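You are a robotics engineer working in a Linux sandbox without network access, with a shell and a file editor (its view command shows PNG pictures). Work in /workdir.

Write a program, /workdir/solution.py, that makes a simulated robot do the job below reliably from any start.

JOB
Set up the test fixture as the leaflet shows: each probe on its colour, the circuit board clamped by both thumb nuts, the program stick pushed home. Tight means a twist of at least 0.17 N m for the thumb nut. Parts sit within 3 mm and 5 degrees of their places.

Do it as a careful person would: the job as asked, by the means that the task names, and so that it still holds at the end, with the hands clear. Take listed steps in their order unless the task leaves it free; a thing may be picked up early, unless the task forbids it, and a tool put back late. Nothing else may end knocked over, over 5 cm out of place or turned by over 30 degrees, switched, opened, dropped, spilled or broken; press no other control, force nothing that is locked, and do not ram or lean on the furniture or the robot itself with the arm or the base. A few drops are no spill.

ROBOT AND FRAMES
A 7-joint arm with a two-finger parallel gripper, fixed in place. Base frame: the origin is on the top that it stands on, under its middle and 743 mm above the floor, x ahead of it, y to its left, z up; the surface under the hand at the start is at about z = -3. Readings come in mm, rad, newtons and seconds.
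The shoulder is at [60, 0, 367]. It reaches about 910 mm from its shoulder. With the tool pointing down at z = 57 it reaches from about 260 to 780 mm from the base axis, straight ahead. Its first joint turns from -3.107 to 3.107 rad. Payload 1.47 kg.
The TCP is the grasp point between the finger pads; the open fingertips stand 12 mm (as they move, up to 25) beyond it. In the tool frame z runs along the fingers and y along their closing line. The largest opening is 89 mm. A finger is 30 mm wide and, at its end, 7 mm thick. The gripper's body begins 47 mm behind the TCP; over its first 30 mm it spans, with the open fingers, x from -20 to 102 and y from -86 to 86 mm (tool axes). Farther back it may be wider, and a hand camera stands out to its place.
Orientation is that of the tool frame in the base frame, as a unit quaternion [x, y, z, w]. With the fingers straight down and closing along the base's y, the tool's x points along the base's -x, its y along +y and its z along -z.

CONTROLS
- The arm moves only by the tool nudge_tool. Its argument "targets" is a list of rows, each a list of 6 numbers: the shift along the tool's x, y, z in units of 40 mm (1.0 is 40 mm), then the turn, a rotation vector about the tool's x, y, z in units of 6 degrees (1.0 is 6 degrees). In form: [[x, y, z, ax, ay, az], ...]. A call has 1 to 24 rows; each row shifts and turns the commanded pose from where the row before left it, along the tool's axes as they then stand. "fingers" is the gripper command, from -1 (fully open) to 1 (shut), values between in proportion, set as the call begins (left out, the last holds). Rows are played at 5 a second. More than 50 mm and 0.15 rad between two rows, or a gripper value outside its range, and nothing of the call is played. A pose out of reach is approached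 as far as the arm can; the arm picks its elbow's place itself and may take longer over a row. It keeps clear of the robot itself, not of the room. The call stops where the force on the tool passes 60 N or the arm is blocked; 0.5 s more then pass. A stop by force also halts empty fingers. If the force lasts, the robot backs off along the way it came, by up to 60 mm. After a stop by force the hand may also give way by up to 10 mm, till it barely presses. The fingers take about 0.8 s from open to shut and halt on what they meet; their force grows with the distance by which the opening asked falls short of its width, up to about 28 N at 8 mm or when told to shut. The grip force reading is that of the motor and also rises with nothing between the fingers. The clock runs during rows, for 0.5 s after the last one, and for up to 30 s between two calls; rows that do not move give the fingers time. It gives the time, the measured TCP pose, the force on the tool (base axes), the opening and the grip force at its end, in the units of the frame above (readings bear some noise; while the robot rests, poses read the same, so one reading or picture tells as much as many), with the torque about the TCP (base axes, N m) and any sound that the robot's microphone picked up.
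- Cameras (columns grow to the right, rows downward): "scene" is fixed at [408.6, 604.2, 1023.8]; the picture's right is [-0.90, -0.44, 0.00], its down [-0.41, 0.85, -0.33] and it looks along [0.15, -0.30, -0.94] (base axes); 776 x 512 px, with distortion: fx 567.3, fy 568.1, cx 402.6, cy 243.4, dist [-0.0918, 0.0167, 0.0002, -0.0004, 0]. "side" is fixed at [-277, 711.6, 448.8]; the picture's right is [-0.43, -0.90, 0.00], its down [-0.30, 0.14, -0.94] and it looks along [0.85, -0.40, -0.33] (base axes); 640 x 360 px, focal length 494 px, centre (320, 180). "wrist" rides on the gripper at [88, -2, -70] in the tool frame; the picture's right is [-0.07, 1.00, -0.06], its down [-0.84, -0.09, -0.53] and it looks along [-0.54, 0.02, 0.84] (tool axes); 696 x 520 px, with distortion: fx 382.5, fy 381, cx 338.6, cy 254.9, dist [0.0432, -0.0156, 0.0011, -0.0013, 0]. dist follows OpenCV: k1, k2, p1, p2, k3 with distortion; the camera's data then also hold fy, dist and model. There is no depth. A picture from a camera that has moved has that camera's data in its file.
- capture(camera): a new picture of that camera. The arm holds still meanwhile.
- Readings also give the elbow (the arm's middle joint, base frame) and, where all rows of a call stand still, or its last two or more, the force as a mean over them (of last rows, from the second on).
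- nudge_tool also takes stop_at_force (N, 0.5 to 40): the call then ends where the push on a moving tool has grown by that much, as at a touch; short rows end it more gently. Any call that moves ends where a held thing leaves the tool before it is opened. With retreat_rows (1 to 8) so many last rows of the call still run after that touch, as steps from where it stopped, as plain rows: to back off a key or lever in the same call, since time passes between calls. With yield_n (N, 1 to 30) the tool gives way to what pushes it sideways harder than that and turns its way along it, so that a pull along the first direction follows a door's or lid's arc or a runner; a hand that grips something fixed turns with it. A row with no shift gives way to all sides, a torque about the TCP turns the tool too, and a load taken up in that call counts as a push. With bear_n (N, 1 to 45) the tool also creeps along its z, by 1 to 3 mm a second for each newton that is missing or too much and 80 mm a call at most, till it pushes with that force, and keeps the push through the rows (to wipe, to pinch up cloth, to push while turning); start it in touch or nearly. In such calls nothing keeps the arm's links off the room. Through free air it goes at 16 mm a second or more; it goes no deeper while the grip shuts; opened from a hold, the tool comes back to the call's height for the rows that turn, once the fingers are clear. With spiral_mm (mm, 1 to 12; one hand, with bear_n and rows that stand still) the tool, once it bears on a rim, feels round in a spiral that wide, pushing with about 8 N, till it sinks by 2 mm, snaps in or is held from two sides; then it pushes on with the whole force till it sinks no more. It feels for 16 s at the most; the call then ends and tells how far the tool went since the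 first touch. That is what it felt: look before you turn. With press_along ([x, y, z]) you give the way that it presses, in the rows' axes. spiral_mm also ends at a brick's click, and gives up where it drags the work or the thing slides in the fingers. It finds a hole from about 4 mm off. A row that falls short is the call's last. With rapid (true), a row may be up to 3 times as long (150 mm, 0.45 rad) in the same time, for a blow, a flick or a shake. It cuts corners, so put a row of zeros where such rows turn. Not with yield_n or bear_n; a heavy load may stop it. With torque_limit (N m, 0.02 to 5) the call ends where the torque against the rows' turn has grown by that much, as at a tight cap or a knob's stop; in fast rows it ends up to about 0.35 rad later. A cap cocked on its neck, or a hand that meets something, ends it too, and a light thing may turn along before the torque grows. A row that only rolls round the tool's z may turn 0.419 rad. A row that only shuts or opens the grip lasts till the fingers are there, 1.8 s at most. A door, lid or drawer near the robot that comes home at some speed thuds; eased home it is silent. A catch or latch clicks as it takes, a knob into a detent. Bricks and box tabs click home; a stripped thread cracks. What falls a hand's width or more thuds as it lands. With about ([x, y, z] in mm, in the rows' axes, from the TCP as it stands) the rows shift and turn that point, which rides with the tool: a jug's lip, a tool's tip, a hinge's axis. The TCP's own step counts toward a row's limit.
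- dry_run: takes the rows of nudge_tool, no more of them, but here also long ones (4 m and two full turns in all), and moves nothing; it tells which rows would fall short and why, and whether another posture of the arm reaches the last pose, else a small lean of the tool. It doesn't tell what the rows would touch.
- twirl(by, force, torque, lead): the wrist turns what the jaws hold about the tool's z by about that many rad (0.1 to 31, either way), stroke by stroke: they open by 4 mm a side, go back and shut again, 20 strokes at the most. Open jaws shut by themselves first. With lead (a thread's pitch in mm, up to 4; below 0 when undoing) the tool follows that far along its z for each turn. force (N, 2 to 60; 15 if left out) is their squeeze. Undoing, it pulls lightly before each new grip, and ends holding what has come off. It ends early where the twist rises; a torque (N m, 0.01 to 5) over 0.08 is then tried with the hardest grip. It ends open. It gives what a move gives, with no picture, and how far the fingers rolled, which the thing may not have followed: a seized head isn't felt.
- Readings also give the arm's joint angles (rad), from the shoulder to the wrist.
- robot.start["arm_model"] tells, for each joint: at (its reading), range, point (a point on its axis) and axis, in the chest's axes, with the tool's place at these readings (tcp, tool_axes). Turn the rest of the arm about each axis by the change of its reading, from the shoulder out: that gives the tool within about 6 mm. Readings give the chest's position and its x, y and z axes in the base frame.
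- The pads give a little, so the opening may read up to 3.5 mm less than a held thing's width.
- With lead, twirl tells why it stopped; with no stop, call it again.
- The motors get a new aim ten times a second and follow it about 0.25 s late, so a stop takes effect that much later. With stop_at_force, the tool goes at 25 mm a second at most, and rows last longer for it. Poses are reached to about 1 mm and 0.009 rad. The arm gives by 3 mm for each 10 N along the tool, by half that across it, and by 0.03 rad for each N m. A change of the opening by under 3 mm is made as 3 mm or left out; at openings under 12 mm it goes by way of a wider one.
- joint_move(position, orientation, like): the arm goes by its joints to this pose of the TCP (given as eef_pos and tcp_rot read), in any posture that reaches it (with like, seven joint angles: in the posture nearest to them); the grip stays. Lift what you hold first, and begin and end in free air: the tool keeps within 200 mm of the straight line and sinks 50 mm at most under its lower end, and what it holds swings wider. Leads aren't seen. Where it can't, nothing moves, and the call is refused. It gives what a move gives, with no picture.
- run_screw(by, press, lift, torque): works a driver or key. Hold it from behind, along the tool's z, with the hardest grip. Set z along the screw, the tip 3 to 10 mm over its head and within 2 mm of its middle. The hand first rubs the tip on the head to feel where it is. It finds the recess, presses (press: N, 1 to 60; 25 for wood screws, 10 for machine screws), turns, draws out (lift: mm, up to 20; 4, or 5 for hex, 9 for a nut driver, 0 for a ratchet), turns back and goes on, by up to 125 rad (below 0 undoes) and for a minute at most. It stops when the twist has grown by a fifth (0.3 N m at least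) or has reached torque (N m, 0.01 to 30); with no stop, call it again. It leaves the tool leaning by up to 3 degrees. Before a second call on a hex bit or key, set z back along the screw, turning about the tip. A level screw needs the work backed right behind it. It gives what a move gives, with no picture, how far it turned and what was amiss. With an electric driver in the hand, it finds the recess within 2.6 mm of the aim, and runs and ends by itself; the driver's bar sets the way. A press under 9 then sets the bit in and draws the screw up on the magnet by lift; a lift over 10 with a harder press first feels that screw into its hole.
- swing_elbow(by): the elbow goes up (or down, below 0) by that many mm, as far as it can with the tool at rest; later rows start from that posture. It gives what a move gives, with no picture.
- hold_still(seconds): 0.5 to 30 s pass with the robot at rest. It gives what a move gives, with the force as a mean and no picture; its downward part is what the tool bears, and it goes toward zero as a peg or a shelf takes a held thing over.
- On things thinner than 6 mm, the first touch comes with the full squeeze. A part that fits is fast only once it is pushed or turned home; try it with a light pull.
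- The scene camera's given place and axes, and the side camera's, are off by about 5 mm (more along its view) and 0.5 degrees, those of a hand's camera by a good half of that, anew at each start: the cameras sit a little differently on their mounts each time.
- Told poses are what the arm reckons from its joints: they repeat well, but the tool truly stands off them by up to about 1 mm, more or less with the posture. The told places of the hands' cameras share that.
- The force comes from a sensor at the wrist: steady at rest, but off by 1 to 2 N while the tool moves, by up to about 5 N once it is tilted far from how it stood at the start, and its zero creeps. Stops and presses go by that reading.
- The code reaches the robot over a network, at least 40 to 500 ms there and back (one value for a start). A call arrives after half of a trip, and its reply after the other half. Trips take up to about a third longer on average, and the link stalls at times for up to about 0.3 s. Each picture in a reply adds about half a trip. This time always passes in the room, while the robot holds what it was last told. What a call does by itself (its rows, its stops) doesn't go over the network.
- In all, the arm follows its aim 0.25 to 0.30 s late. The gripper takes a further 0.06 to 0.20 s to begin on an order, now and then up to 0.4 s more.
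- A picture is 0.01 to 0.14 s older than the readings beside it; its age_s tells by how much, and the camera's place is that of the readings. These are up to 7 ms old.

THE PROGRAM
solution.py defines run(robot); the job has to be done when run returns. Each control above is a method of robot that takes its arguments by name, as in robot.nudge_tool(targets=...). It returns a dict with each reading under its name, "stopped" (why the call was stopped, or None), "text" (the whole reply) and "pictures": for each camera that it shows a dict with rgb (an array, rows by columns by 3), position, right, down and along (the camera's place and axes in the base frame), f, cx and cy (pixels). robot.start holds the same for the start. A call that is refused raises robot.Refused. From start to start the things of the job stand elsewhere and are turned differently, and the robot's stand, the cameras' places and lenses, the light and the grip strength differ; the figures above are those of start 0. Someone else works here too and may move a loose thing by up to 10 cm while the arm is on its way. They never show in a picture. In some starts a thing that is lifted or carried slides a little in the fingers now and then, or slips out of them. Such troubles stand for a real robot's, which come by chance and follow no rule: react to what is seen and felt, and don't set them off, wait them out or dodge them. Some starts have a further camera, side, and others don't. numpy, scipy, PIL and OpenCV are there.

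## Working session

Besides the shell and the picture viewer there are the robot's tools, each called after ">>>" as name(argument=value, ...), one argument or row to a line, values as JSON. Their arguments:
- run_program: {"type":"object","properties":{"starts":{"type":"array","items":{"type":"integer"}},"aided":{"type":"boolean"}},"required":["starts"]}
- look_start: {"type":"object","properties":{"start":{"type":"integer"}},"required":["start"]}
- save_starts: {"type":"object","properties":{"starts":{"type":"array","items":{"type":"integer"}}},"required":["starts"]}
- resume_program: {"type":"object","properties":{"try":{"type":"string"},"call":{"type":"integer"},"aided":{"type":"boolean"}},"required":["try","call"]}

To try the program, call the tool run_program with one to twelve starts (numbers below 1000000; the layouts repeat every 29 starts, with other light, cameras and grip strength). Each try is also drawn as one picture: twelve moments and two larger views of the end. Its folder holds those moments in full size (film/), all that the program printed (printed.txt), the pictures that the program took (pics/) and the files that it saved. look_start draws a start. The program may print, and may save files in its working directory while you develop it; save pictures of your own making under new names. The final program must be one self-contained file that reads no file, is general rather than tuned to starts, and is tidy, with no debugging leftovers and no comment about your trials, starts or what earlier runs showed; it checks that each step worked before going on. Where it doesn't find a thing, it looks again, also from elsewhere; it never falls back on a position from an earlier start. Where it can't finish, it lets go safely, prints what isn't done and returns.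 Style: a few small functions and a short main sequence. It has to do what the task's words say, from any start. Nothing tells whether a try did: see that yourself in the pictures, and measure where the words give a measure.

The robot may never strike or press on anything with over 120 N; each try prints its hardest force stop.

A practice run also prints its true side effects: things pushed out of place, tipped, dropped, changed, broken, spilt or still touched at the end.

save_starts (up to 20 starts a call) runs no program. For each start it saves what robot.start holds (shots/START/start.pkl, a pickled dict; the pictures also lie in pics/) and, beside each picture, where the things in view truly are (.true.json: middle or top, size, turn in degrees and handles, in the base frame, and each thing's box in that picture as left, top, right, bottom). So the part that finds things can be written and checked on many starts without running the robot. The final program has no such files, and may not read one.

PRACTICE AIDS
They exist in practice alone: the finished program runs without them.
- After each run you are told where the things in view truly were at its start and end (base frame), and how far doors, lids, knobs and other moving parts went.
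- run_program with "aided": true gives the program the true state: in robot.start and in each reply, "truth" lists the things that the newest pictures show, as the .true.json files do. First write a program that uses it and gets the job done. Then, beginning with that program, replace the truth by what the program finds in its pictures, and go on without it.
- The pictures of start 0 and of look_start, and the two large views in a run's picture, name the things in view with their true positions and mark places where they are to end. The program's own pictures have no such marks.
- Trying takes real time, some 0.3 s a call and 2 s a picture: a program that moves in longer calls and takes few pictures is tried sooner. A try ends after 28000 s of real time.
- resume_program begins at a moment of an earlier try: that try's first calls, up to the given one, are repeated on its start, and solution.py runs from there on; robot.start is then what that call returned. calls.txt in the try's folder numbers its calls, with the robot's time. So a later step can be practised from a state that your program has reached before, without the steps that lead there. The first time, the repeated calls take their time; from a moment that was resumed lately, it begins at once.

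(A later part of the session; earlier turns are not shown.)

```bash
cd /workdir && wc -l src/*.py dev/*.py solution.py && cat src/10_geom.py src/20_parts.py
```

```text
   165 src/10_geom.py
    77 src/20_parts.py
   239 src/30_vision.py
   178 src/40_arm.py
   176 src/45_plan.py
   135 src/50_bench.py
   172 src/55_find.py
    61 src/58_choose.py
   145 src/60_work.py
    51 dev/base0.py
    33 dev/det.py
    37 dev/env.py
    42 dev/exp3.py
    21 dev/exp4.py
     5 dev/exp5.py
    20 dev/exp6.py
    36 dev/hook.py
    26 dev/lay.py
    22 dev/m2.py
    24 dev/m3.py
    17 dev/m4.py
    49 dev/meas.py
     8 dev/mont.py
    24 dev/old.py
    24 dev/pl.py
    10 dev/sh.py
  1404 solution.py
  3201 total
"""Sets up the coil board test fixture in the order of its leaflet.

Lengths are mm, angles degrees unless named otherwise, and poses 4 x 4 matrices.
The fixture's frame lies on its top between the studs: x to the right, y away from its label.
"""
import copy
import itertools
from contextlib import suppress
from dataclasses import dataclass, replace
from functools import cached_property, lru_cache

import cv2
import numpy as np
from numpy.linalg import inv, norm
from scipy import ndimage
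from scipy.optimize import least_squares
from scipy.spatial.transform import Rotation

# ---------------------------------------------------------------- geometry

UP = np.array([0.0, 0.0, 1.0])


def pose(position=(0, 0, 0), heading=0.0, tilt=0.0, roll=0.0):
    """A pose whose x axis points to `heading` and is raised by `tilt`."""
    matrix = np.eye(4)
    matrix[:3, :3] = Rotation.from_euler("ZYX", [heading, -tilt, roll], degrees=True).as_matrix()
    matrix[:3, 3] = position
    return matrix


def twist(steps):
    """Poses from rows of a shift and a rotation vector."""
    steps = np.asarray(steps, float)
    matrix = np.tile(np.eye(4), steps.shape[:-1] + (1, 1))
    matrix[..., :3, :3] = Rotation.from_rotvec(steps[..., 3:], degrees=True).as_matrix()
    matrix[..., :3, 3] = steps[..., :3]
    return matrix


def untwist(matrix):
    return np.r_[matrix[:3, 3], Rotation.from_matrix(matrix[:3, :3]).as_rotvec(degrees=True)]


def shifted(matrix, shift):
    result = matrix.copy()
    result[..., :3, 3] += shift
    return result


def carry(matrix, points):
    """Points taken through one pose or a stack of poses."""
    points = np.asarray(points, float)
    if points.ndim == 1:
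        return matrix[..., :3, :3] @ points + matrix[..., :3, 3]
    return points @ np.swapaxes(matrix[..., :3, :3], -1, -2) + matrix[..., None, :3, 3]


def unit(vectors):
    return vectors / (norm(vectors, axis=-1, keepdims=True) + 1e-12)


def wrap(angle):
    return (angle + 180) % 360 - 180


def heading_of(matrix):
    return np.degrees(np.arctan2(matrix[..., 1, 0], matrix[..., 0, 0]))


def lean_of(matrix):
    """The angle between a pose's z axis and the vertical."""
    return np.degrees(np.arccos(np.clip(matrix[..., 2, 2], -1, 1)))


def circle(radius, x=0.0, y=0.0):
    angles = np.linspace(0, 2 * np.pi, 4 * int(np.clip(radius + 0.5, 2, 9)), endpoint=False)
    return np.c_[x + radius * np.cos(angles), y + radius * np.sin(angles)]


def rectangle(length, width, x=0.0, y=0.0):
    return np.array([[1, 1], [-1, 1], [-1, -1], [1, -1]]) * [length / 2, width / 2] + [x, y]


def rim(outline, z):
    """Points along a circle or rectangle at height z, with their tangents."""
    following = np.roll(outline, -1, 0)
    if len(outline) > 4:
        points, tangents = outline, following - np.roll(outline, 1, 0)
    else:
        sides = [(a, b - a, int(2 * norm(b - a) ** 0.5)) for a, b in zip(outline, following)]
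        points = np.vstack([a + np.linspace(0.08, 0.92, n)[:, None] * d for a, d, n in sides])
        tangents = np.vstack([np.tile(d, (n, 1)) for _, d, n in sides])
    return np.c_[points, np.full(len(points), z)], np.c_[unit(tangents), np.zeros(len(points))]


class Solid:
    """A convex outline drawn up from one height to another."""

    def __init__(self, outline, low, high):
        self.outline, self.low, self.high = outline, low, high
        along = unit(np.roll(outline, -1, 0) - outline)
        outward = np.c_[along[:, 1], -along[:, 0]]
        self.normals = np.vstack([np.c_[outward, np.zeros(len(outward))], UP, -UP])
        self.offsets = np.r_[(outward * outline).sum(1), high, -low]
        self.corners = np.vstack([np.c_[outline, np.full(len(outline), z)] for z in (low, high)])
        self.centre, self.size = self.corners.mean(0), np.ptp(self.corners, axis=0)

    def hides(self, points, eye, grow=-0.15):
        """Which of the lines from the points to the eye pass through this solid."""
        room = self.offsets + grow - points @ self.normals.T
        rate = (eye - points) @ self.normals.T + 1e-9
        enter = np.where(rate < 0, room / rate, 0).max(1)
        leave = np.where(rate > 0, room / rate, 1).min(1)
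        return enter < leave

    def flanks(self, eye):
        """Points on the upright edges, which for a cylinder depend on the eye."""
        feet = self.outline
        if len(feet) > 4:
            centre = feet.mean(0)
            radius, toward = norm(feet[0] - centre), eye[:2] - centre
            near = min(radius / (norm(toward) + 1e-9), 1)
            across = unit(toward[::-1] * [1, -1]) * np.sqrt(1 - near ** 2)
            feet = centre + radius * (near * unit(toward) + np.array([across, -across]))
        heights = np.linspace(self.low, self.high, 2 + int(2 * (self.high - self.low) ** 0.5))[1:-1]
        points = np.array([[*foot, z] for foot in feet for z in heights])
        return points, np.tile(UP, (len(points), 1))

    def skin(self, spacing):
        """Points on the walls and the upper end, about `spacing` apart."""
        ring = np.vstack([np.linspace(a, b, int(np.ceil(norm(b - a) / spacing)), endpoint=False)
                          for a, b in zip(self.outline, np.roll(self.outline, -1, 0))])
        layers = [(1, z) for z in np.linspace(self.low, self.high, 2 + int(self.size[2] / spacing))]
        layers += [(scale, self.high) for scale in np.arange(1, 0, -2 * spacing / min(self.size[:2]))[1:]]
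        return np.vstack([np.c_[self.centre[:2] + scale * (ring - self.centre[:2]), np.full(len(ring), z)]
                          for scale, z in layers])


class Shape:
    """Solids, and marks (outline, height, +1 if facing up or -1) such as the rims of holes."""

    def __init__(self, solids, marks=()):
        self.solids, self.body = solids, solids[0]
        self.corners = np.vstack([solid.corners for solid in solids])
        loops = [(s.outline, z, 0) for s in solids for z in (s.low, s.high)] + list(marks)
        rims = [rim(outline, z) for outline, z, _ in loops]
        self.points, self.tangents = (np.vstack(side) for side in zip(*rims))
        self.facing = np.concatenate([np.full(len(r[0]), loop[2]) for r, loop in zip(rims, loops)])

    def edges(self, eye):
        """The edge points and tangents that show from the eye, in the shape's frame."""
        front = self.facing * (eye[2] - self.points[:, 2]) >= 0
        pieces = [(self.points[front], self.tangents[front])] + [s.flanks(eye) for s in self.solids]
        points, tangents = (np.vstack(side) for side in zip(*pieces))
        shown = norm(np.cross(tangents, unit(eye - points)), axis=1) > 0.3
        for solid in self.solids:
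            shown &= ~solid.hides(points, eye)
        return points[shown], tangents[shown]


def holes(circles, low, high):
    return [(outline, z, side) for outline in circles for z, side in ((low, -1), (high, 1))]


# ---------------------------------------------------------------- the kit

MAT, TABLE = -24.0, -36.0           # heights in the fixture's frame
RACK = MAT + 14
STUDS, STUD_TOP = [(-68, 0), (68, 0)], 57.0
RINGS = [(x, y) for y in (15, -15) for x in (-28, 0, 28)]
PIN_HOLES = [(-48, -19), (46, 9)]
SOCKET = (62, -53)

FIXTURE = Shape(
    [Solid(rectangle(170, 106, 0, -13.7), -16, 0), Solid(rectangle(190, 116, 0, -13.7), MAT, -16)]
    + [Solid(circle(4, *stud), 0, STUD_TOP) for stud in STUDS],
    [(outline, 0, 1) for outline in [circle(8.85, *ring) for ring in RINGS]
     + [rectangle(100, 12, -25, -56.7), rectangle(14.6, 7.1, *SOCKET)]])


@dataclass(eq=False)
class Kind:
    """A kind of part. Its frame has z up as it sits in the fixture, and the jaws close along y."""
    name: str
    shape: Shape
    colour: tuple           # hue, its tolerance, least and greatest saturation
    symmetry: int           # how many equal turns about z leave it the same
    entry: float = 0        # height over its seat at which it meets its guides
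    drop: float = 0         # height over its seat from which it may be let go
    lows: tuple = ()        # heights in its frame down to which the fingers may reach, best first
    reversible: bool = False

    @property
    def width(self):
        return self.shape.body.size[1]

    @cached_property
    def turns(self):
        flips = [pose()] + [pose(2 * self.shape.body.centre, roll=180)] * self.reversible
        return np.array([flip @ pose(heading=360 * k / self.symmetry) for flip in flips for k in range(self.symmetry)])


def peg(name, colour, radius, top):
    solids = [Solid(circle(5.9), 0, 11.5), Solid(circle(2.75), -11.7, 0), Solid(circle(radius), 11.5, top)]
    return Kind(name, Shape(solids), colour, 36, 12, 8, (2, 4, -3, -6))


GREY, MAT_GREEN = (0, 180, 0, 0.2), (165, 28, 0.25, 1)
RED = peg("red probe", (358, 24, 0.3, 1), 1.4, 17.7)
YELLOW = peg("yellow probe", (50, 24, 0.3, 1), 1.4, 17.7)
BLUE = peg("blue probe", (218, 24, 0.3, 1), 1.4, 17.7)
PIN = peg("locating pin", GREY, 2.35, 25)
SLEEVE = Kind("spacer sleeve", Shape([Solid(circle(9), 0, 14)], holes([circle(4.55)], 0, 14)),
              GREY, 36, STUD_TOP, 35, (2.5, 6, -8, -16), True)
PLATE = Kind("carrier plate",
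             Shape([Solid(rectangle(162, 56), 0, 5)],
                   holes([circle(4.55, *at) for at in STUDS] + [circle(3.05, *at) for at in PIN_HOLES]
                         + [circle(2.85, *at) for at in RINGS], 0, 5)),
             (50, 180, 0, 0.5), 1, STUD_TOP - 14, 0, (-7, -3, 0.7))
BOARD = Kind("circuit board",
             Shape([Solid(rectangle(112, 52), 0, 1.6), Solid(rectangle(16, 20, -46.5, 12.6), 1.6, 12.6)],
                   holes([circle(2.95, *at) for at in PIN_HOLES], 0, 1.6)
                   + [(circle(20.5), 2.2, 1), (circle(18.2), 3.5, 1), (circle(8.6), 3.5, 1),
                      (rectangle(10, 10, 46.5, -14.5), 2.8, 1)]),
             (125, 40, 0.1, 1), 1, 8, 5, (-2.5, 0.3))
BRIDGE = Kind("clamp bridge",
              Shape([Solid(rectangle(162, 24), 16, 26)] + [Solid(rectangle(10, 22, x), 0, 16) for x in (-29, 29)],
                    holes([circle(4.55, *at) for at in STUDS], 16, 26)),
              (215, 25, 0.25, 1), 2, STUD_TOP - 36.6, 0, (7, 12, 17))
NUT = Kind("thumb nut", Shape([Solid(circle(12.8), 0, 15)], holes([circle(4.6)], 0, 15)),
           GREY, 36, 0, 5, (3, -3), True)
STICK = Kind("program stick", Shape([Solid(rectangle(11.4, 19.4), 0, 33), Solid(rectangle(4.4, 11.5), -9.6, 0)]),
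             (272, 30, 0.2, 1), 2, 10, 0, (2, 6, 12, 22, -18))
PEG_RACK = Kind("rack", Shape([Solid(rectangle(176, 86), 0, RACK - MAT)]), GREY, 2)
HOLDER = Kind("stick holder", Shape([Solid(rectangle(42, 32), 0, 13)], [(rectangle(14, 6.5), 13, 1)]), GREY, 2)

MAT_SLAB = Shape([Solid(rectangle(691, 291), TABLE, MAT)])
LEAFLET = Shape([Solid(rectangle(460, 200 - 0.4 * z, 0, 100 + 0.2 * z), 0, z + 10) for z in range(0, 350, 10)])
STAND = Shape([Solid(rectangle(275, 360, 10, 50), 0, 100), Solid(circle(175), 0, 20)])
```

```bash
cd /workdir && cat src/30_vision.py src/40_arm.py
```

```text
# ---------------------------------------------------------------- pictures

def fingertip(width):
    """How far the fingertips stand beyond the TCP at this opening."""
    return np.sqrt(54.7 ** 2 - (width / 2 - 9) ** 2) - 29.7


def finger_solids(width):
    """The stepped fingers in the tool's frame."""
    tip = fingertip(width)
    steps = [(30, 7, 0, 17), (30, 14, 17, 39), (32, 26, 39, 62)]
    return [Solid(rectangle(wide, thick, 0, side * (width + thick) / 2), tip - far, tip - near)
            for wide, thick, near, far in steps for side in (-1, 1)]


def sample(image, pixels):
    flat = pixels.reshape(-1, pixels.shape[-2], 2).astype(np.float32)
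    values = cv2.remap(image, flat, None, cv2.INTER_LINEAR, borderMode=cv2.BORDER_REPLICATE)
    return values.reshape(pixels.shape[:-1] + image.shape[2:])


def edge_field(tones, knee):
    """Edge strength from 0 to 1 as a vector at twice the angle of the edge's normal."""
    dx = cv2.Scharr(tones, cv2.CV_32F, 1, 0, scale=1 / 32)
    dy = cv2.Scharr(tones, cv2.CV_32F, 0, 1, scale=1 / 32)
    xx, yy, xy = (dx * dx).sum(2), (dy * dy).sum(2), (dx * dy).sum(2)
    return np.dstack([xx - yy, 2 * xy]) / (xx + yy + knee * np.sqrt(xx + yy) + 0.1)[..., None]


def doubled(normals):
    x, y = normals[..., 0], normals[..., 1]
    return np.stack([x * x - y * y, 2 * x * y], -1)


class View:
    """An undistorted picture with its camera's pose and, from the wrist, the hand's."""

    def __init__(self, picture, correction=np.eye(4), mount=None, width=0.0, white=(1, 1, 1)):
        self.white = np.float32(white)
        self.focus = np.array([picture["f"], picture.get("fy", picture["f"])])
        self.centre = np.array([picture["cx"], picture["cy"]])
        self.size = np.array(picture["rgb"].shape[1::-1])
        self.lens = np.vstack([np.c_[np.diag(self.focus), self.centre], UP])
        source, _ = cv2.initUndistortRectifyMap(
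            self.lens, np.array(picture.get("dist", [0.0] * 5), float), None, self.lens,
            tuple(self.size.tolist()), cv2.CV_32FC2)
        self.rgb = cv2.remap(np.ascontiguousarray(picture["rgb"], np.uint8), source, None,
                             cv2.INTER_CUBIC, borderMode=cv2.BORDER_REPLICATE)
        self.framed = np.pad(((source > 3) & (source < self.size - 4)).all(2)[3:-3, 3:-3], 3).astype(np.uint8)
        axes = np.c_[picture["right"], picture["down"], picture["along"]]
        self.told = twist(np.r_[picture["position"], Rotation.from_matrix(axes).as_rotvec(degrees=True)])
        self.eye = self.told @ correction
        self.tool = None if mount is None else self.told @ inv(mount)
        self.fingers = [] if mount is None else finger_solids(width)
        self.load = []      # the shape and pose of what the hand holds

    def bare(self):
        """This view with the held part no longer counted as hiding anything."""
        view = copy.copy(self)
        view.load = []
        return view

    @cached_property
    def smooth(self):
        return cv2.GaussianBlur(self.rgb / self.white, (0, 0), 0.7)

    @cached_property
    def tones(self):
        """The picture with its dark tones spread out."""
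        return 16 * np.sqrt(self.smooth + 4)

    @cached_property
    def field(self):
        return cv2.GaussianBlur(edge_field(self.tones, 5), (0, 0), 0.8)

    @cached_property
    def open_area(self):
        """The pixels that the fingers leave free."""
        mask = self.framed.copy()
        for solid in self.fingers:
            corners = self.project(carry(self.tool, solid.corners))
            cv2.fillConvexPoly(mask, cv2.convexHull(corners.astype(np.int32)), 0)
        return cv2.erode(mask, np.ones((9, 9), np.uint8))

    def project(self, points):
        local = (points - self.eye[:3, 3]) @ self.eye[:3, :3]
        return local[..., :2] / np.maximum(local[..., 2:], 1) * self.focus + self.centre

    def ground(self, pixels, height):
        """Where the rays through the pixels meet a level plane."""
        rays = np.c_[(pixels - self.centre) / self.focus, np.ones(len(pixels))] @ self.eye[:3, :3].T
        return self.eye[:3, 3] + rays * (height - self.eye[2, 3]) / np.minimum(rays[:, 2:], -0.01)

    def outline(self, shape, place, others=()):
        """The visible edge points of a shape (in its frame) and their normals in the picture."""
        points, tangents = shape.edges(carry(inv(place), self.eye[:3, 3]))
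        world = carry(place, points)
        pixels = self.project(world)
        shown = sample(self.framed, pixels) > 0
        low, high = pixels.min(0, initial=np.inf), pixels.max(0, initial=-np.inf)
        others = [*others, *self.load]
        boxes = [self.project(carry(at, other.corners)) for other, at in others]
        for solids, at in [(self.fingers, self.tool)] + [
                (other.solids, at) for (other, at), box in zip(others, boxes)
                if (box.min(0) < high).all() and (box.max(0) > low).all()]:
            for solid in solids:
                shown &= ~solid.hides(carry(inv(at), world), carry(inv(at), self.eye[:3, 3]), 0.3)
        along = unit(self.project(carry(place, points + 0.1 * tangents)) - pixels)
        return points[shown], along[shown, ::-1] * [1, -1]

    def nearest_edges(self, pixels, normals, reach):
        """The edge that each pixel finds along its normal, and a weight for its strength."""
        steps = np.arange(-reach - 1, reach + 1.01, 0.25)
        profile = sample(self.tones, pixels + steps[:, None, None] * normals)
        slope, steps = norm(profile[8:] - profile[:-8], axis=2) / 2, steps[4:-4]
        peaks = slope * (slope >= ndimage.maximum_filter1d(slope, 5, axis=0))
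        peaks[[0, -1]] = 0
        best = (np.sqrt(peaks) * np.exp(-(steps[:, None] / reach) ** 2)).argmax(0)
        strength = peaks[best, np.arange(len(pixels))]
        return pixels + steps[best, None] * normals, strength ** 2 / (strength ** 2 + 9)


def agreement(views, outlines, places):
    """How well the pictures' edges bear out an outline at each of several poses, up to 1."""
    total, count = np.zeros(len(places)), 0
    for view, (points, normals) in zip(views, outlines):
        if len(points):
            found = sample(view.field, view.project(carry(places, points)))
            total += (found * doubled(normals)).sum((1, 2))
            count += len(points)
    return total / max(count, 25)


def varied(place, steps, axes):
    """A pose shifted and turned about its own origin, along the axes of another frame."""
    frame = shifted(axes, place[:3, 3] - axes[:3, 3])
    return frame @ twist(steps) @ inv(frame) @ place


def search(shape, views, place, spread, axes=np.eye(4), others=(), rounds=4, tries=700):
    """The best of many random poses round a guess, in narrowing rounds."""
    random = np.random.default_rng(0)
    for level in range(rounds):
        outlines = [view.outline(shape, place, others) for view in views]
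        steps = random.normal(size=(tries, 6)) * spread * 0.55 ** level
        steps[0] = 0
        places = varied(place, steps, axes)
        scores = agreement(views, outlines, places)
        place = places[scores.argmax()]
    return place, scores.max()


def refine(shape, views, place_in, spread, others=(), reaches=(4, 3, 2, 2)):
    """The parameters that lay a shape, posed by place_in(parameters, view), on the edges."""
    spread = np.asarray(spread, float)
    scaled = np.zeros(len(spread))

    def misfit(trial):
        return np.concatenate([0.5 * trial] + [
            weights * ((view.project(carry(place_in(trial * spread, view), points)) - found) * normals).sum(1)
            for view, points, normals, found, weights in matches])

    for reach in reaches:
        matches = []
        for view in views:
            place = place_in(scaled * spread, view)
            points, normals = view.outline(shape, place, others)
            if len(points):
                pixels = view.project(carry(place, points))
                found, weights = view.nearest_edges(pixels, normals, reach)
                weights = weights / (1 + (norm(found - pixels, axis=1) * 3 / reach) ** 2)
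                matches.append((view, points, normals, found, 0.6 * np.sqrt(weights)))
        here = misfit(scaled)
        slopes = np.array([misfit(scaled + 0.01 * step) - here for step in np.eye(len(spread))]).T / 0.01
        scaled = scaled - np.linalg.lstsq(slopes, here, rcond=None)[0]
    return scaled * spread


def fit(shape, views, place, spread, axes=np.eye(4), others=()):
    """A pose that is right within a few pixels made exact, and its agreement."""
    step = refine(shape, views, lambda trial, _: varied(place, trial, axes), spread, others)
    place = varied(place, step, axes)
    return place, agreement(views, [view.outline(shape, place, others) for view in views], place[None])[0]


class Chart:
    """A level grid, x to the right and y downward, on which pictures are laid out."""

    def __init__(self, frame, low, high, cell=1.0):
        self.frame, self.low, self.cell = frame, np.array(low, float), cell
        self.ticks = [np.arange(a, b, cell) for a, b in zip(low, high)]

    @cached_property
    def cells(self):
        return np.dstack(np.meshgrid(*self.ticks))

    def index(self, points):
        return (points[..., :2] - self.low) / self.cell

    def heights(self, bodies):
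        """For each cell, the top of the highest body there."""
        tops = np.full([len(ticks) for ticks in self.ticks[::-1]], TABLE, np.float32)
        solids = [carry(inv(self.frame) @ place, solid.corners) for shape, place in bodies for solid in shape.solids]
        for corners in sorted(solids, key=lambda points: points[:, 2].max()):
            hull = cv2.convexHull(np.rint(8 * self.index(corners)).astype(np.int32))
            cv2.fillConvexPoly(tops, hull, corners[:, 2].max(), shift=3)
        return tops

    def layer(self, view, image, height):
        """One view's image as it falls on a plane, and where it is valid."""
        plane = (inv(view.eye) @ self.frame @ pose([*self.low, height]))[:3, [0, 1, 3]] * [self.cell, self.cell, 1]
        image, valid = (cv2.warpPerspective(source, view.lens @ plane, self.cells.shape[1::-1],
                                            flags=cv2.INTER_LINEAR | cv2.WARP_INVERSE_MAP,
                                            borderMode=cv2.BORDER_REPLICATE) for source in (image, view.open_area))
        return image, (valid > 0) & (self.index(self.cells) @ plane[2, :2] + plane[2, 2] > 0)

    def edges(self, views, height):
        """The edges that the views agree on at this height."""
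        total, count = 0, 0
        for view in views:
            tones, valid = self.layer(view, view.tones, height)
            total, count = total + edge_field(tones, 5) * valid[..., None], count + valid
        return (total / np.maximum(count, 1.3)[..., None]).astype(np.float32)

    def match(self, edges, points, tangents, headings):
        """For each cell, the best agreement of an outline centred there, and its heading."""
        half = int(norm(points, axis=1).max() / self.cell) + 2
        best, turn = np.full(edges.shape[:2], -1.0), np.zeros(edges.shape[:2])
        for heading in headings:
            at = np.rint(carry(pose(heading=heading), points) / self.cell).astype(int) + half
            kernel = np.zeros((2 * half + 1, 2 * half + 1, 2), np.float32)
            np.add.at(kernel, (at[:, 1], at[:, 0]), -doubled(carry(pose(heading=heading), tangents)))
            score = sum(cv2.filter2D(edges[..., k], -1, kernel[..., k] / len(points),
                                     borderType=cv2.BORDER_CONSTANT) for k in (0, 1))
            turn[score > best] = heading
            best = np.maximum(best, score)
        return best, turn


# ---------------------------------------------------------------- the arm

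SHOULDER = np.array([60.0, 0.0, 367.0])
OPEN = 88.8
ROW_UNITS = np.array([40, 40, 40, 6, 6, 6])


class Setback(Exception):
    """A step did not work out and has to be taken again."""


class Lost(Setback):
    """A thing is not where it was thought to be."""


def azimuth(points):
    return np.degrees(np.arctan2(points[..., 1], points[..., 0] - SHOULDER[0]))


def hand(position, heading, tilt=0.0):
    """A pose of the tool: fingers down, its camera toward `heading`, fingertips leaning that way."""
    return pose(position, heading, tilt, 180)


def polar(tool):
    """Radius, azimuth, height, heading relative to the azimuth, tilt and roll of a tool pose."""
    at = tool[:3, 3]
    heading, pitch, roll = Rotation.from_matrix(tool[:3, :3] * [1, -1, -1]).as_euler("ZYX", degrees=True)
    return np.array([norm((at - SHOULDER)[:2]), azimuth(at), at[2], wrap(heading - azimuth(at)), -pitch, roll])


def stations(start, end):
    """A few poses round the arm's base from one to another, which keep the wrist off its stops."""
    first, change = polar(start), polar(end) - polar(start)
    count = 1 + int(max(norm(change[[0, 2]]) / 200, abs(change[3]) / 120, abs(change[4]) / 60))
    return [pose(carry(pose([SHOULDER[0], 0, z], around), [radius, 0, 0]), around + heading, tilt, 180 + roll)
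            for radius, around, z, heading, tilt, roll in np.linspace(first, first + change, count + 1)[1:]]


def line(start, end, step):
    change = untwist(inv(start) @ end)
    count = 1 + int(max(norm(change[:3]) / step, norm(change[3:]) / 7))
    return list(start @ twist(np.outer(np.arange(1, count + 1) / count, change)))


def strain(tools):
    """A rough cost that rises toward the limits of the arm's reach and joints, infinite beyond."""
    along = tools[..., :3, 2]
    flange = tools[..., :3, 3] - 247 * along
    outward = unit((flange - SHOULDER) * [1, 1, 0])
    wrist = flange - 76 * unit(outward - (outward * along).sum(-1, keepdims=True) * along)
    span, radius = norm(wrist - SHOULDER, axis=-1), norm((flange - SHOULDER)[..., :2], axis=-1)
    turned = np.abs(wrap(heading_of(tools) - azimuth(flange)))
    cost = (np.maximum(span - 615, 0) / 15) ** 2 + (np.maximum(215 - radius, 0) / 30) ** 2
    cost = cost + (np.maximum(turned - 135, 0) / 20) ** 2 + turned / 400
    cost = cost + 4 * np.cross(outward, along)[..., 2] ** 2 + 20 * tools[..., 2, 1] ** 2
    cost = cost + (np.maximum(125 - lean_of(tools), 0) / 12) ** 2
    return np.where((span > 655) | (radius < 140), np.inf, cost)


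class Chain:
    """The arm's kinematics, with joint angles in radians."""

    def __init__(self, start):
        model = start["arm_model"]
        self.at, self.axes, self.points = (np.array(model[key]) for key in ("at", "axis", "point"))
        self.limits = (np.array(model["range"]) + [0.03, -0.03]).T
        self.chest, self.home = pose(start["chest position"]), pose(model["tcp"])
        self.chest[:3, :3], self.home[:3, :3] = np.transpose(start["chest axes"]), np.transpose(model["tool_axes"])

    def forward(self, joints):
        """The tool's pose and the joints' places, for one posture or a stack of them."""
        turns = (np.asarray(joints) - self.at)[..., None] * self.axes
        moves = np.tile(np.eye(4), turns.shape[:-1] + (1, 1))
        moves[..., :3, :3] = Rotation.from_rotvec(turns.reshape(-1, 3)).as_matrix().reshape(turns.shape + (3,))
        moves[..., :3, 3] = self.points - (moves[..., :3, :3] @ self.points[..., None])[..., 0]
        total, places = self.chest, []
        for index, point in enumerate(self.points):
            total = total @ moves[..., index, :, :]
            places.append(carry(total, point))
        return total @ self.home, np.stack(places, -2)

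    def solve(self, target, near=None):
        """The posture for a pose with the elbow up (or else near a given one), or None."""
        _, around, _, turned, tilt, _ = np.radians(polar(target))
        liked = np.array([around, 0.4, 0, 2.2, 0, 0.5 - tilt, -turned]) if near is None else np.array(near)
        weights = np.array([0.02, 0.02, 1.5, 0.02, 0.7, 0.02, 0.02]) if near is None else np.ones(7)

        def misfit(joints):
            error = inv(target) @ self.forward(joints)[0]
            turn = Rotation.from_matrix(error[..., :3, :3]).as_rotvec()
            return np.concatenate([error[..., :3, 3], 300 * turn, weights * (joints - liked)], -1)

        found = least_squares(misfit, np.clip(liked, *(self.limits + [[0.01], [-0.01]])),
                              lambda joints: (misfit(joints + 1e-5 * np.eye(7)) - misfit(joints)).T / 1e-5,
                              bounds=self.limits, max_nfev=80, ftol=1e-4)
        return found.x if norm(found.fun[:6]) < 0.5 and abs(found.x[2]) < 1.1 else None


class Arm:
    """Moves the tool to poses in the base frame and takes its pictures."""

    def __init__(self, robot):
        self.robot, self.chain = robot, Chain(robot.start)
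        self.load, self.held = None, None       # the kind of part in the hand, and its pose there
        self.read(robot.start)
        self.aim = self.tool
        self.correction, self.white = np.eye(4), np.ones(3)
        self.mounts = [inv(self.tool) @ View(robot.start["pictures"]["wrist"]).told]
        self.mount = self.mounts[0]

    def read(self, reply):
        self.reply = reply
        self.tool = twist(np.r_[reply["eef_pos"], Rotation.from_quat(reply["tcp_rot"]).as_rotvec(degrees=True)])
        self.joints, self.width = np.array(reply["joint angles"]), reply["width"]
        self.force = np.array(reply.get("mean force", reply["wrist_force"]))
        if self.load and self.width < self.load.width - 4.5:
            name, self.load, self.aim = self.load.name, None, self.tool
            note("SLIP", reply["stopped"], self.tool[:3, 3])
            raise Lost(f"the {name} slipped out of the fingers")
        return reply["stopped"]

    @property
    def camera(self):
        """The wrist camera's true pose in the tool's frame."""
        return self.mount @ self.correction

    def look(self):
        self.read(self.robot.hold_still(seconds=0.5))
        picture = self.robot.capture(camera="wrist")["pictures"]["wrist"]
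        view = View(picture, self.correction, self.mount, self.width, self.white)
        if self.load:
            view.load = [(self.load.shape, view.tool @ self.held)]
        if len(self.mounts) < 20:
            self.mounts.append(inv(self.tool) @ view.told)
            self.mount = self.mount @ twist(np.median([untwist(inv(self.mount) @ m) for m in self.mounts], 0))
        return view

    def rows(self, path):
        return [(untwist(inv(a) @ b) / ROW_UNITS).round(6).tolist() for a, b in zip([self.aim] + path, path)]

    def follow(self, path, **options):
        """Plays a path and keeps track of the commanded pose; returns why it stopped, if it did."""
        for first in range(0, len(path), 24):
            piece = path[first:first + 24]
            stopped = self.read(self.robot.nudge_tool(targets=self.rows(piece), **options))
            error = untwist(inv(piece[-1]) @ self.tool)
            if stopped or "bear_n" in options or norm(error) > 3.5:
                self.aim = self.tool
                return stopped or "fell short"
            self.aim = piece[-1] @ twist(0.25 * error)
        return None

    def go(self, target, step=30.0, **options):
        return self.follow(line(self.aim, target, step), **options)

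    def rise(self, height, step=20.0, **options):
        return self.go(shifted(self.aim, height * UP), step, **options)

    def open_to(self, width):
        command = float(np.clip(1 - 2 * width / OPEN, -1, 1))
        self.read(self.robot.nudge_tool(targets=[[0.0] * 6], fingers=command))

    def reaches(self, target):
        return "fall short" not in self.robot.dry_run(targets=self.rows(line(self.aim, target, 40)[:24]))["text"]

    def swing(self, target, joints):
        """Goes by the joints to a pose in free air; returns why it stopped, if it did."""
        try:
            stopped = self.read(self.robot.joint_move(
                position=target[:3, 3].tolist(), like=joints.tolist(),
                orientation=Rotation.from_matrix(target[:3, :3]).as_quat().tolist()))
        except self.robot.Refused as refusal:
            return str(refusal)
        self.aim = target if norm(untwist(inv(target) @ self.tool)) < 2.5 and not stopped else self.tool
        return stopped
```

```bash
cd /workdir && cat src/45_plan.py src/50_bench.py
```

```text
# ---------------------------------------------------------------- keeping clear

@lru_cache(maxsize=None)
def hand_points(*widths):
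    """Points on the hand in the tool's frame, with its fingers at each of the openings."""
    span = 122 + 0.67 * max(widths)
    housing = [Solid(rectangle(60, 110), -100, -45), Solid(rectangle(38, span), -70, -37),
               Solid(rectangle(42, 48, 90), -90, -45), Solid(rectangle(60, 48, 55), -105, -75),
               Solid(rectangle(32, 60, -48), -128, -72), Solid(circle(52), -300, -100)]
    fingers = [solid.skin(4 if solid.high > 12 else 7) for width in widths for solid in finger_solids(width)]
    return np.vstack(fingers + [solid.skin(9 if solid.low > -200 else 16) for solid in housing])


class Terrain:
    """The heights of everything on the bench, widened by several margins."""
    PENALTIES = {-2: np.inf, 0: 20, 1: 4, 3: 1.5, 8: 0.7}

    def __init__(self, frame, bodies):
        self.chart = Chart(frame, (-700, -500), (700, 500))
        self.to_cells = inv(frame @ pose([*self.chart.low, 0]))
        self.layers = {0: self.chart.heights(bodies)}

    def layer(self, margin):
        if margin not in self.layers:
            disc = cv2.getStructuringElement(cv2.MORPH_ELLIPSE * (margin < 20), (2 * abs(margin) + 1,) * 2)
            self.layers[margin] = (cv2.dilate if margin > 0 else cv2.erode)(self.layers[0], disc)
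        return self.layers[margin]

    def depth(self, tools, points, *margins):
        """How far points carried by each tool pose would have to rise to be clear, for each margin."""
        local = carry(np.float32(self.to_cells @ tools), np.float32(points))
        cells = np.rint(local[..., :2])
        depths = [(sample(self.layer(margin), cells) - local[..., 2]).max(-1) for margin in margins]
        return depths[0] if len(margins) == 1 else np.array(depths)

    def cost(self, tools, points, limit=np.inf):
        """How awkward each pose of the tool is, for the arm and for the things near it."""
        costs = strain(tools)
        usable = costs < limit
        if usable.any():
            touching = self.depth(tools[usable], points, *self.PENALTIES).T > -0.3
            costs[usable] += np.where(touching, list(self.PENALTIES.values()), 0).sum(1)
        return np.where(costs < limit, costs, np.inf)

    def above(self, tool, points):
        """The pose raised into free air."""
        return shifted(tool, max(self.depth(tool, points, 8) + 12, 0) * UP)


def carried_points(arm):
    """Points on the hand and on what it holds, in the tool's frame."""
    load = [carry(arm.held, solid.skin(6)) for solid in arm.load.shape.solids] if arm.load else []
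    return np.vstack([hand_points(round(arm.width))] + load)


def route(arm, terrain, start, end):
    """Poses and postures that lead from one pose in free air to another, as low as is safe."""
    points = carried_points(arm)
    for extra in (0, 15, 30, 50, 80, 120, 180, 260):
        floor = min(start[2, 3], end[2, 3]) + extra
        first, last = (shifted(tool, max(floor - tool[2, 3], 0) * UP) for tool in (start, end))
        stops = [first] * bool(floor > start[2, 3]) + stations(first, last) + [end] * bool(floor > end[2, 3])
        postures = [arm.chain.solve(stop) for stop in stops]
        if all(joints is not None for joints in postures):
            tools, links = arm.chain.forward(np.vstack([np.linspace(a, b, 3 + int(50 * abs(b - a).max()))
                                                        for a, b in zip([arm.joints] + postures, postures)]))
            forearm = np.linspace(links[:, 3], links[:, 5], 8) - 55 * UP
            if terrain.depth(tools, points, 5).max() < -6 and terrain.depth(pose(), forearm, 55).max() < 0:
                return list(zip(stops, postures))
    raise Setback("there is no clear way for the arm")


def travel(arm, terrain, target):
    """Rises into free air and goes to a pose, or to free air over it."""
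    points = carried_points(arm)
    start = terrain.above(arm.aim, points)
    if start[2, 3] > arm.aim[2, 3] + 3:
        arm.go(start, 12)
    for stop, joints in route(arm, terrain, arm.tool, terrain.above(target, points)):
        if arm.swing(stop, joints) and arm.go(stop, 20, stop_at_force=15):
            raise Setback("the arm did not get through")


def approach(arm, target):
    """Goes the last stretch straight and by feel, then trims what is left of the error."""
    if arm.go(target, 5, stop_at_force=7):
        raise Setback("the hand met something on its way down")
    for _ in range(3):
        error = (target - arm.tool)[:3, 3]
        if norm(error * [1, 1, 0.5]) > 0.45:
            arm.go(shifted(arm.aim, 0.7 * error))


# ---------------------------------------------------------------- choosing a grip

GAPS = [(16, 0), (7, 1.5)]      # how much wider than a part the jaws may open, and the cost of that


@lru_cache(maxsize=None)
def grips(kind):
    """Poses of the tool in a part's frame that hold it well enough, with their costs and classes."""
    body, tip = kind.shape.body, fingertip(kind.width)
    half = 0 if kind.symmetry > 2 else body.size[0] / 2
    face = np.array(list(itertools.product(np.linspace(-half, half, 1 + int(half)), [0],
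                                           np.linspace(body.low, body.high, 12))))
    choices = np.array(list(itertools.product(
        (0, 180)[:1 + (kind.symmetry == 1)], range(-180, 180, 5), range(len(kind.lows)), range(-36, 37))))
    side, tilt, rank, ahead = choices.T
    tools = twist(np.outer(side, np.eye(6)[5])) @ twist(np.outer(-tilt, np.eye(6)[4])) @ hand(tip * UP, 0)
    tools[:, 0, 3] += ahead
    tools[:, 2, 3] += np.take(kind.lows, rank) + 15 * abs(np.sin(np.radians(tilt)))
    on_pad = carry(inv(tools), face)
    hold = np.clip(np.minimum(15 - abs(on_pad[..., 0]), tip - on_pad[..., 2]) / 4, 0, 1).mean(1)
    hold /= hold[tilt == 0].max()
    off_centre = carry(inv(tools), body.centre)[:, 0]
    costs = 8 * np.maximum(1 - hold, 0) ** 2 + abs(tilt) / 25 + rank + (off_centre / 16) ** 2
    usable = (hold > 0.07) & (carry(inv(tools), kind.shape.corners)[..., 2].min(1) > -30)
    order = np.flatnonzero(usable)[costs[usable].argsort()]
    return tools[order], costs[order], (choices // [1, 1, 1, 4])[order]


def workable(tools):
    """Which poses have the jaws about level and the hand no flatter than its housing allows."""
    tilt = np.degrees(np.arctan2(tools[..., 2, 0], -tools[..., 2, 2]))
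    return (abs(tools[..., 2, 1]) < 0.5) & (tilt > -47) & (tilt < 77)


@dataclass
class Plan:
    cost: float
    part: object
    grip: np.ndarray        # the tool in the part's frame
    opening: float
    goal: np.ndarray        # the part's pose when it is put down
    final: bool = True      # or else the part is only put aside


def placings(kind, tools, terrain):
    """The cost of letting a part go at each pose of the tool, and how far short of it that must be."""
    releasing = hand_points(kind.width, kind.width + GAPS[-1][0])
    shorts = np.clip(terrain.depth(tools, releasing, 0) + 1, 0, kind.drop)
    return 0.8 * shorts + terrain.cost(shifted(tools, shorts[:, None] * UP), releasing), shorts


def plans(part, goals, terrain, straight=False):
    """The better ways to take a part and put it at one of the goals."""
    kind, found, seen, limit = part.kind, [], set(), 80
    tools, costs, classes = (column[:1] if straight else column for column in grips(kind))
    starts, ends = part.place @ kind.turns, np.reshape([goal @ kind.turns for goal in goals], (-1, 4, 4))
    tips = np.vstack([solid.corners for solid in finger_solids(kind.width)[:2]])
    for tool, cost, group in zip(tools, costs, map(tuple, classes)):
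        if group in seen or cost > limit - 2:
            continue
        firsts, lasts = (places[workable(places @ tool)] for places in (starts, ends))
        if len(firsts) and len(lasts):
            firsts = firsts[terrain.depth(firsts @ tool, tips, -2) < -1.2]
        if len(firsts) and len(lasts):
            seen.add(group)
            taking = np.array([terrain.cost(firsts @ tool, hand_points(kind.width, kind.width + gap), limit - cost)
                               + extra for gap, extra in GAPS])
            if cost + taking.min() < limit:
                putting = cost + placings(kind, lasts @ tool, terrain)[0]
                end, taking = putting.argmin(), taking + putting.min()
                limit = min(limit, taking.min() + 1.5)
                found += [Plan(taking[gap, k], part, inv(part.place) @ firsts[k] @ tool, kind.width + GAPS[gap][0],
                               lasts[end] @ inv(firsts[k]) @ part.place) for gap, k in np.argwhere(taking < limit)]
    return found


def best_plan(arm, bench, parts, goals, straight=False, without=()):
    """The cheapest way to put one of the parts at one of the goals that the arm can reach, or None."""
    options = [plan for part in parts for plan in plans(part, goals, bench.terrain(part, *without), straight)]
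    return next((plan for plan in sorted(options, key=lambda plan: plan.cost)[:40] if all(
        arm.chain.solve(place @ plan.grip) is not None for place in (plan.part.place, plan.goal))), None)


# ---------------------------------------------------------------- finding the bench

def tinted(rgb, colour):
    hue, saturation, _ = cv2.split(cv2.cvtColor(rgb.astype(np.float32), cv2.COLOR_RGB2HSV))
    return (abs(wrap(hue - colour[0])) <= colour[1]) & (saturation >= colour[2]) & (saturation <= colour[3])


def colour_cast(view):
    """The tint that a camera gives to the grey things in its picture."""
    greys = view.smooth[tinted(view.smooth, (0, 180, 0, 0.3)) & (abs(view.smooth[..., 1] - 130) < 70)]
    return np.median(greys / greys[:, 1:2], axis=0) if len(greys) else np.ones(3)


def mat_centre(view):
    """The middle of the largest strongly green patch that a fixed camera sees, or None."""
    green = tinted(view.smooth / colour_cast(view), (160, 30, 0.35, 1))
    labels, count = ndimage.label(ndimage.binary_opening(green & (view.smooth[..., 1] > 25)))
    if not count:
        return None
    pixels = np.argwhere(labels == 1 + np.bincount(labels.ravel())[1:].argmax())[:, ::-1]
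    middle = cv2.minAreaRect(view.ground(pixels, 0)[:, :2].astype(np.float32))[0]
    return np.r_[middle, 0] if len(pixels) > 2000 and 250 < norm(middle) < 800 else None


def spot_fixture(view):
    """The fixture's rough pose in a picture from high above, and its agreement."""
    middle = view.ground(view.centre[None], 30)[0]
    chart = Chart(pose(middle), (-380, -380), (380, 380), 2.0)
    top = FIXTURE.points[:, 2] == 0
    score, turn = chart.match(chart.edges([view], 0), FIXTURE.points[top], FIXTURE.tangents[top], range(0, 360, 3))
    cell = np.unravel_index(score.argmax(), score.shape)
    guesses = [pose(middle + [*chart.cells[cell], 0], turn[cell] + half) for half in (0, 180)]
    found = [search(FIXTURE, [view], guess, [2, 2, 5, 0, 0, 1.5])[0] for guess in guesses]
    return max((fit(FIXTURE, [view], at, [3, 3, 8, 0, 0, 2]) for at in found), key=lambda pair: pair[1])


def aimed(arm, tool, spot, distance, ray=(0, -0.12)):
    """The tool's pose moved, without turning, to where the camera sees a spot along a given ray."""
    return shifted(tool, spot - carry(tool @ arm.camera, distance * unit(np.r_[ray, 1])))


def find_fixture(arm):
    """Looks down from high over the mat, or else from places round it, until the fixture shows."""
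    arm.rise(max(430 - arm.tool[2, 3], 0), 40)
    centre = mat_centre(View(arm.robot.capture(camera="scene")["pictures"]["scene"]))
    around = azimuth(arm.tool[:3, 3] if centre is None else centre)
    for turn, radius in [(0, 400), (-20, 400), (20, 400), (0, 520), (-45, 400), (45, 400), (-70, 400), (70, 400)]:
        above = hand(carry(pose(SHOULDER, around + turn), [radius, 0, 25]), around + turn, 25)
        joints = arm.chain.solve(above)
        if joints is not None:
            arm.swing(above, joints)
        view = arm.look()
        place, score = spot_fixture(view)
        if score > 0.4:
            arm.white = colour_cast(view)
            return place
    raise Setback("the fixture was not found")


def circle_fixture(arm, bench):
    """Pictures of the fixture from many sides, each with it in another part of the frame."""
    outward = azimuth(bench.fixture[:3, 3])
    front = np.sign(wrap(heading_of(bench.fixture) - 90 - outward))
    terrain, views = bench.terrain(), []
    for turn, tilt, distance, x, y in [(-30, 15, 240, 0, -20), (0, -8, 220, 0, -80), (0, 0, 180, 0, 10),
                                       (45, 25, 190, 0, -20), (90, -8, 210, -70, -20), (90, -8, 210, 70, -20),
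                                       (135, 5, 200, 0, -20)]:
        spot = carry(bench.fixture, [x, y, 0])
        with suppress(Setback):
            travel(arm, terrain, aimed(arm, hand(spot, outward + front * turn, tilt), spot, distance))
            views.append(arm.look())
    return views


def calibrate(views, fixture):
    """The fixture's exact pose, and how the wrist camera sits off its told place."""
    spread, marks, singles = np.array([5, 5, 5, 0, 0, 2, 3, 3, 5, 0.4, 0.4, 0.4]), FIXTURE.points[::9], []
    for view in views:
        if (sample(view.open_area, view.project(carry(fixture, marks))) > 0).mean() > 0.7:
            place, _ = search(FIXTURE, [view], fixture, [4, 4, 4, 0, 0, 0.7])
            singles.append((view, *fit(FIXTURE, [view], place, [3, 3, 3, 0.5, 0.5, 1])))
    singles = [(view, place) for view, place, score in singles if score > 0.4]
    if len(singles) < 4:
        raise Setback("the fixture showed in too few pictures")

    def place_in(trial, view):
        return view.eye @ inv(view.told @ twist(trial[6:])) @ fixture @ twist(trial[:6])

    def misfit(scaled):
        return np.concatenate([scaled] + [
            (view.project(carry(place_in(scaled * spread, view), marks)) - view.project(carry(place, marks))).ravel()
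            for view, place in singles])

    rough = least_squares(misfit, np.zeros(12), loss="soft_l1").x * spread
    exact = rough + refine(FIXTURE, [view for view, _ in singles],
                           lambda trial, view: place_in(rough + trial, view), spread)
    return fixture @ twist(exact[:6]), twist(exact[6:])


def overlook(arm, terrain, spot, distance, turns=(0, -30, 30, -60, 60)):
    """A picture from as nearly straight over a spot as the arm finds easy."""
    choices = np.array(list(itertools.product(turns, range(-5, 50, 5), (0, 40, 80, 120))))
    inward = unit((SHOULDER - spot) * [1, 1, 0]) * distance / 280
    tools = np.array([aimed(arm, hand(spot, azimuth(spot) + turn, tilt), spot + back * inward, distance)
                      for turn, tilt, back in choices])
    aside = norm((tools @ arm.camera)[:, :2, 3] - spot[:2], axis=1)
    costs = terrain.cost(tools, carried_points(arm)) + (aside / 60) ** 2 + abs(choices) @ [1 / 60, 0, 1 / 100]
    for tool in tools[costs.argsort()[:20]]:
        with suppress(Setback):
            travel(arm, terrain, tool)
            break
    return arm.look()


def survey(arm, bench):
    """Pictures of the whole bench, each time from other places."""
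    terrain, side = bench.terrain(), np.sign(carry(inv(bench.chart.frame), SHOULDER)[0])
    shift = [(0, 0, 0), (40, -45, 0), (-40, 35, 0)][bench.surveys % 3]
    spots = [(-90, 40), (-260, 20), (-260, -150), (-80, -180), (90, -180), (260, -160), (260, 20), (90, 40)]
    bench.surveys += 1
    return [overlook(arm, terrain, carry(bench.chart.frame, np.add((side * x, y, MAT), shift)), 280) for x, y in spots]


def explore(arm):
    """Finds the fixture, calibrates the wrist camera on it and finds the parts."""
    bench = Bench(find_fixture(arm))
    around, over = circle_fixture(arm, bench), survey(arm, bench)
    fixture, arm.correction = calibrate(around + over, bench.fixture)
    for view in over:
        view.eye = view.told @ arm.correction
    bench = Bench(fixture, surveys=1)
    bench.update(over)
    return bench
```

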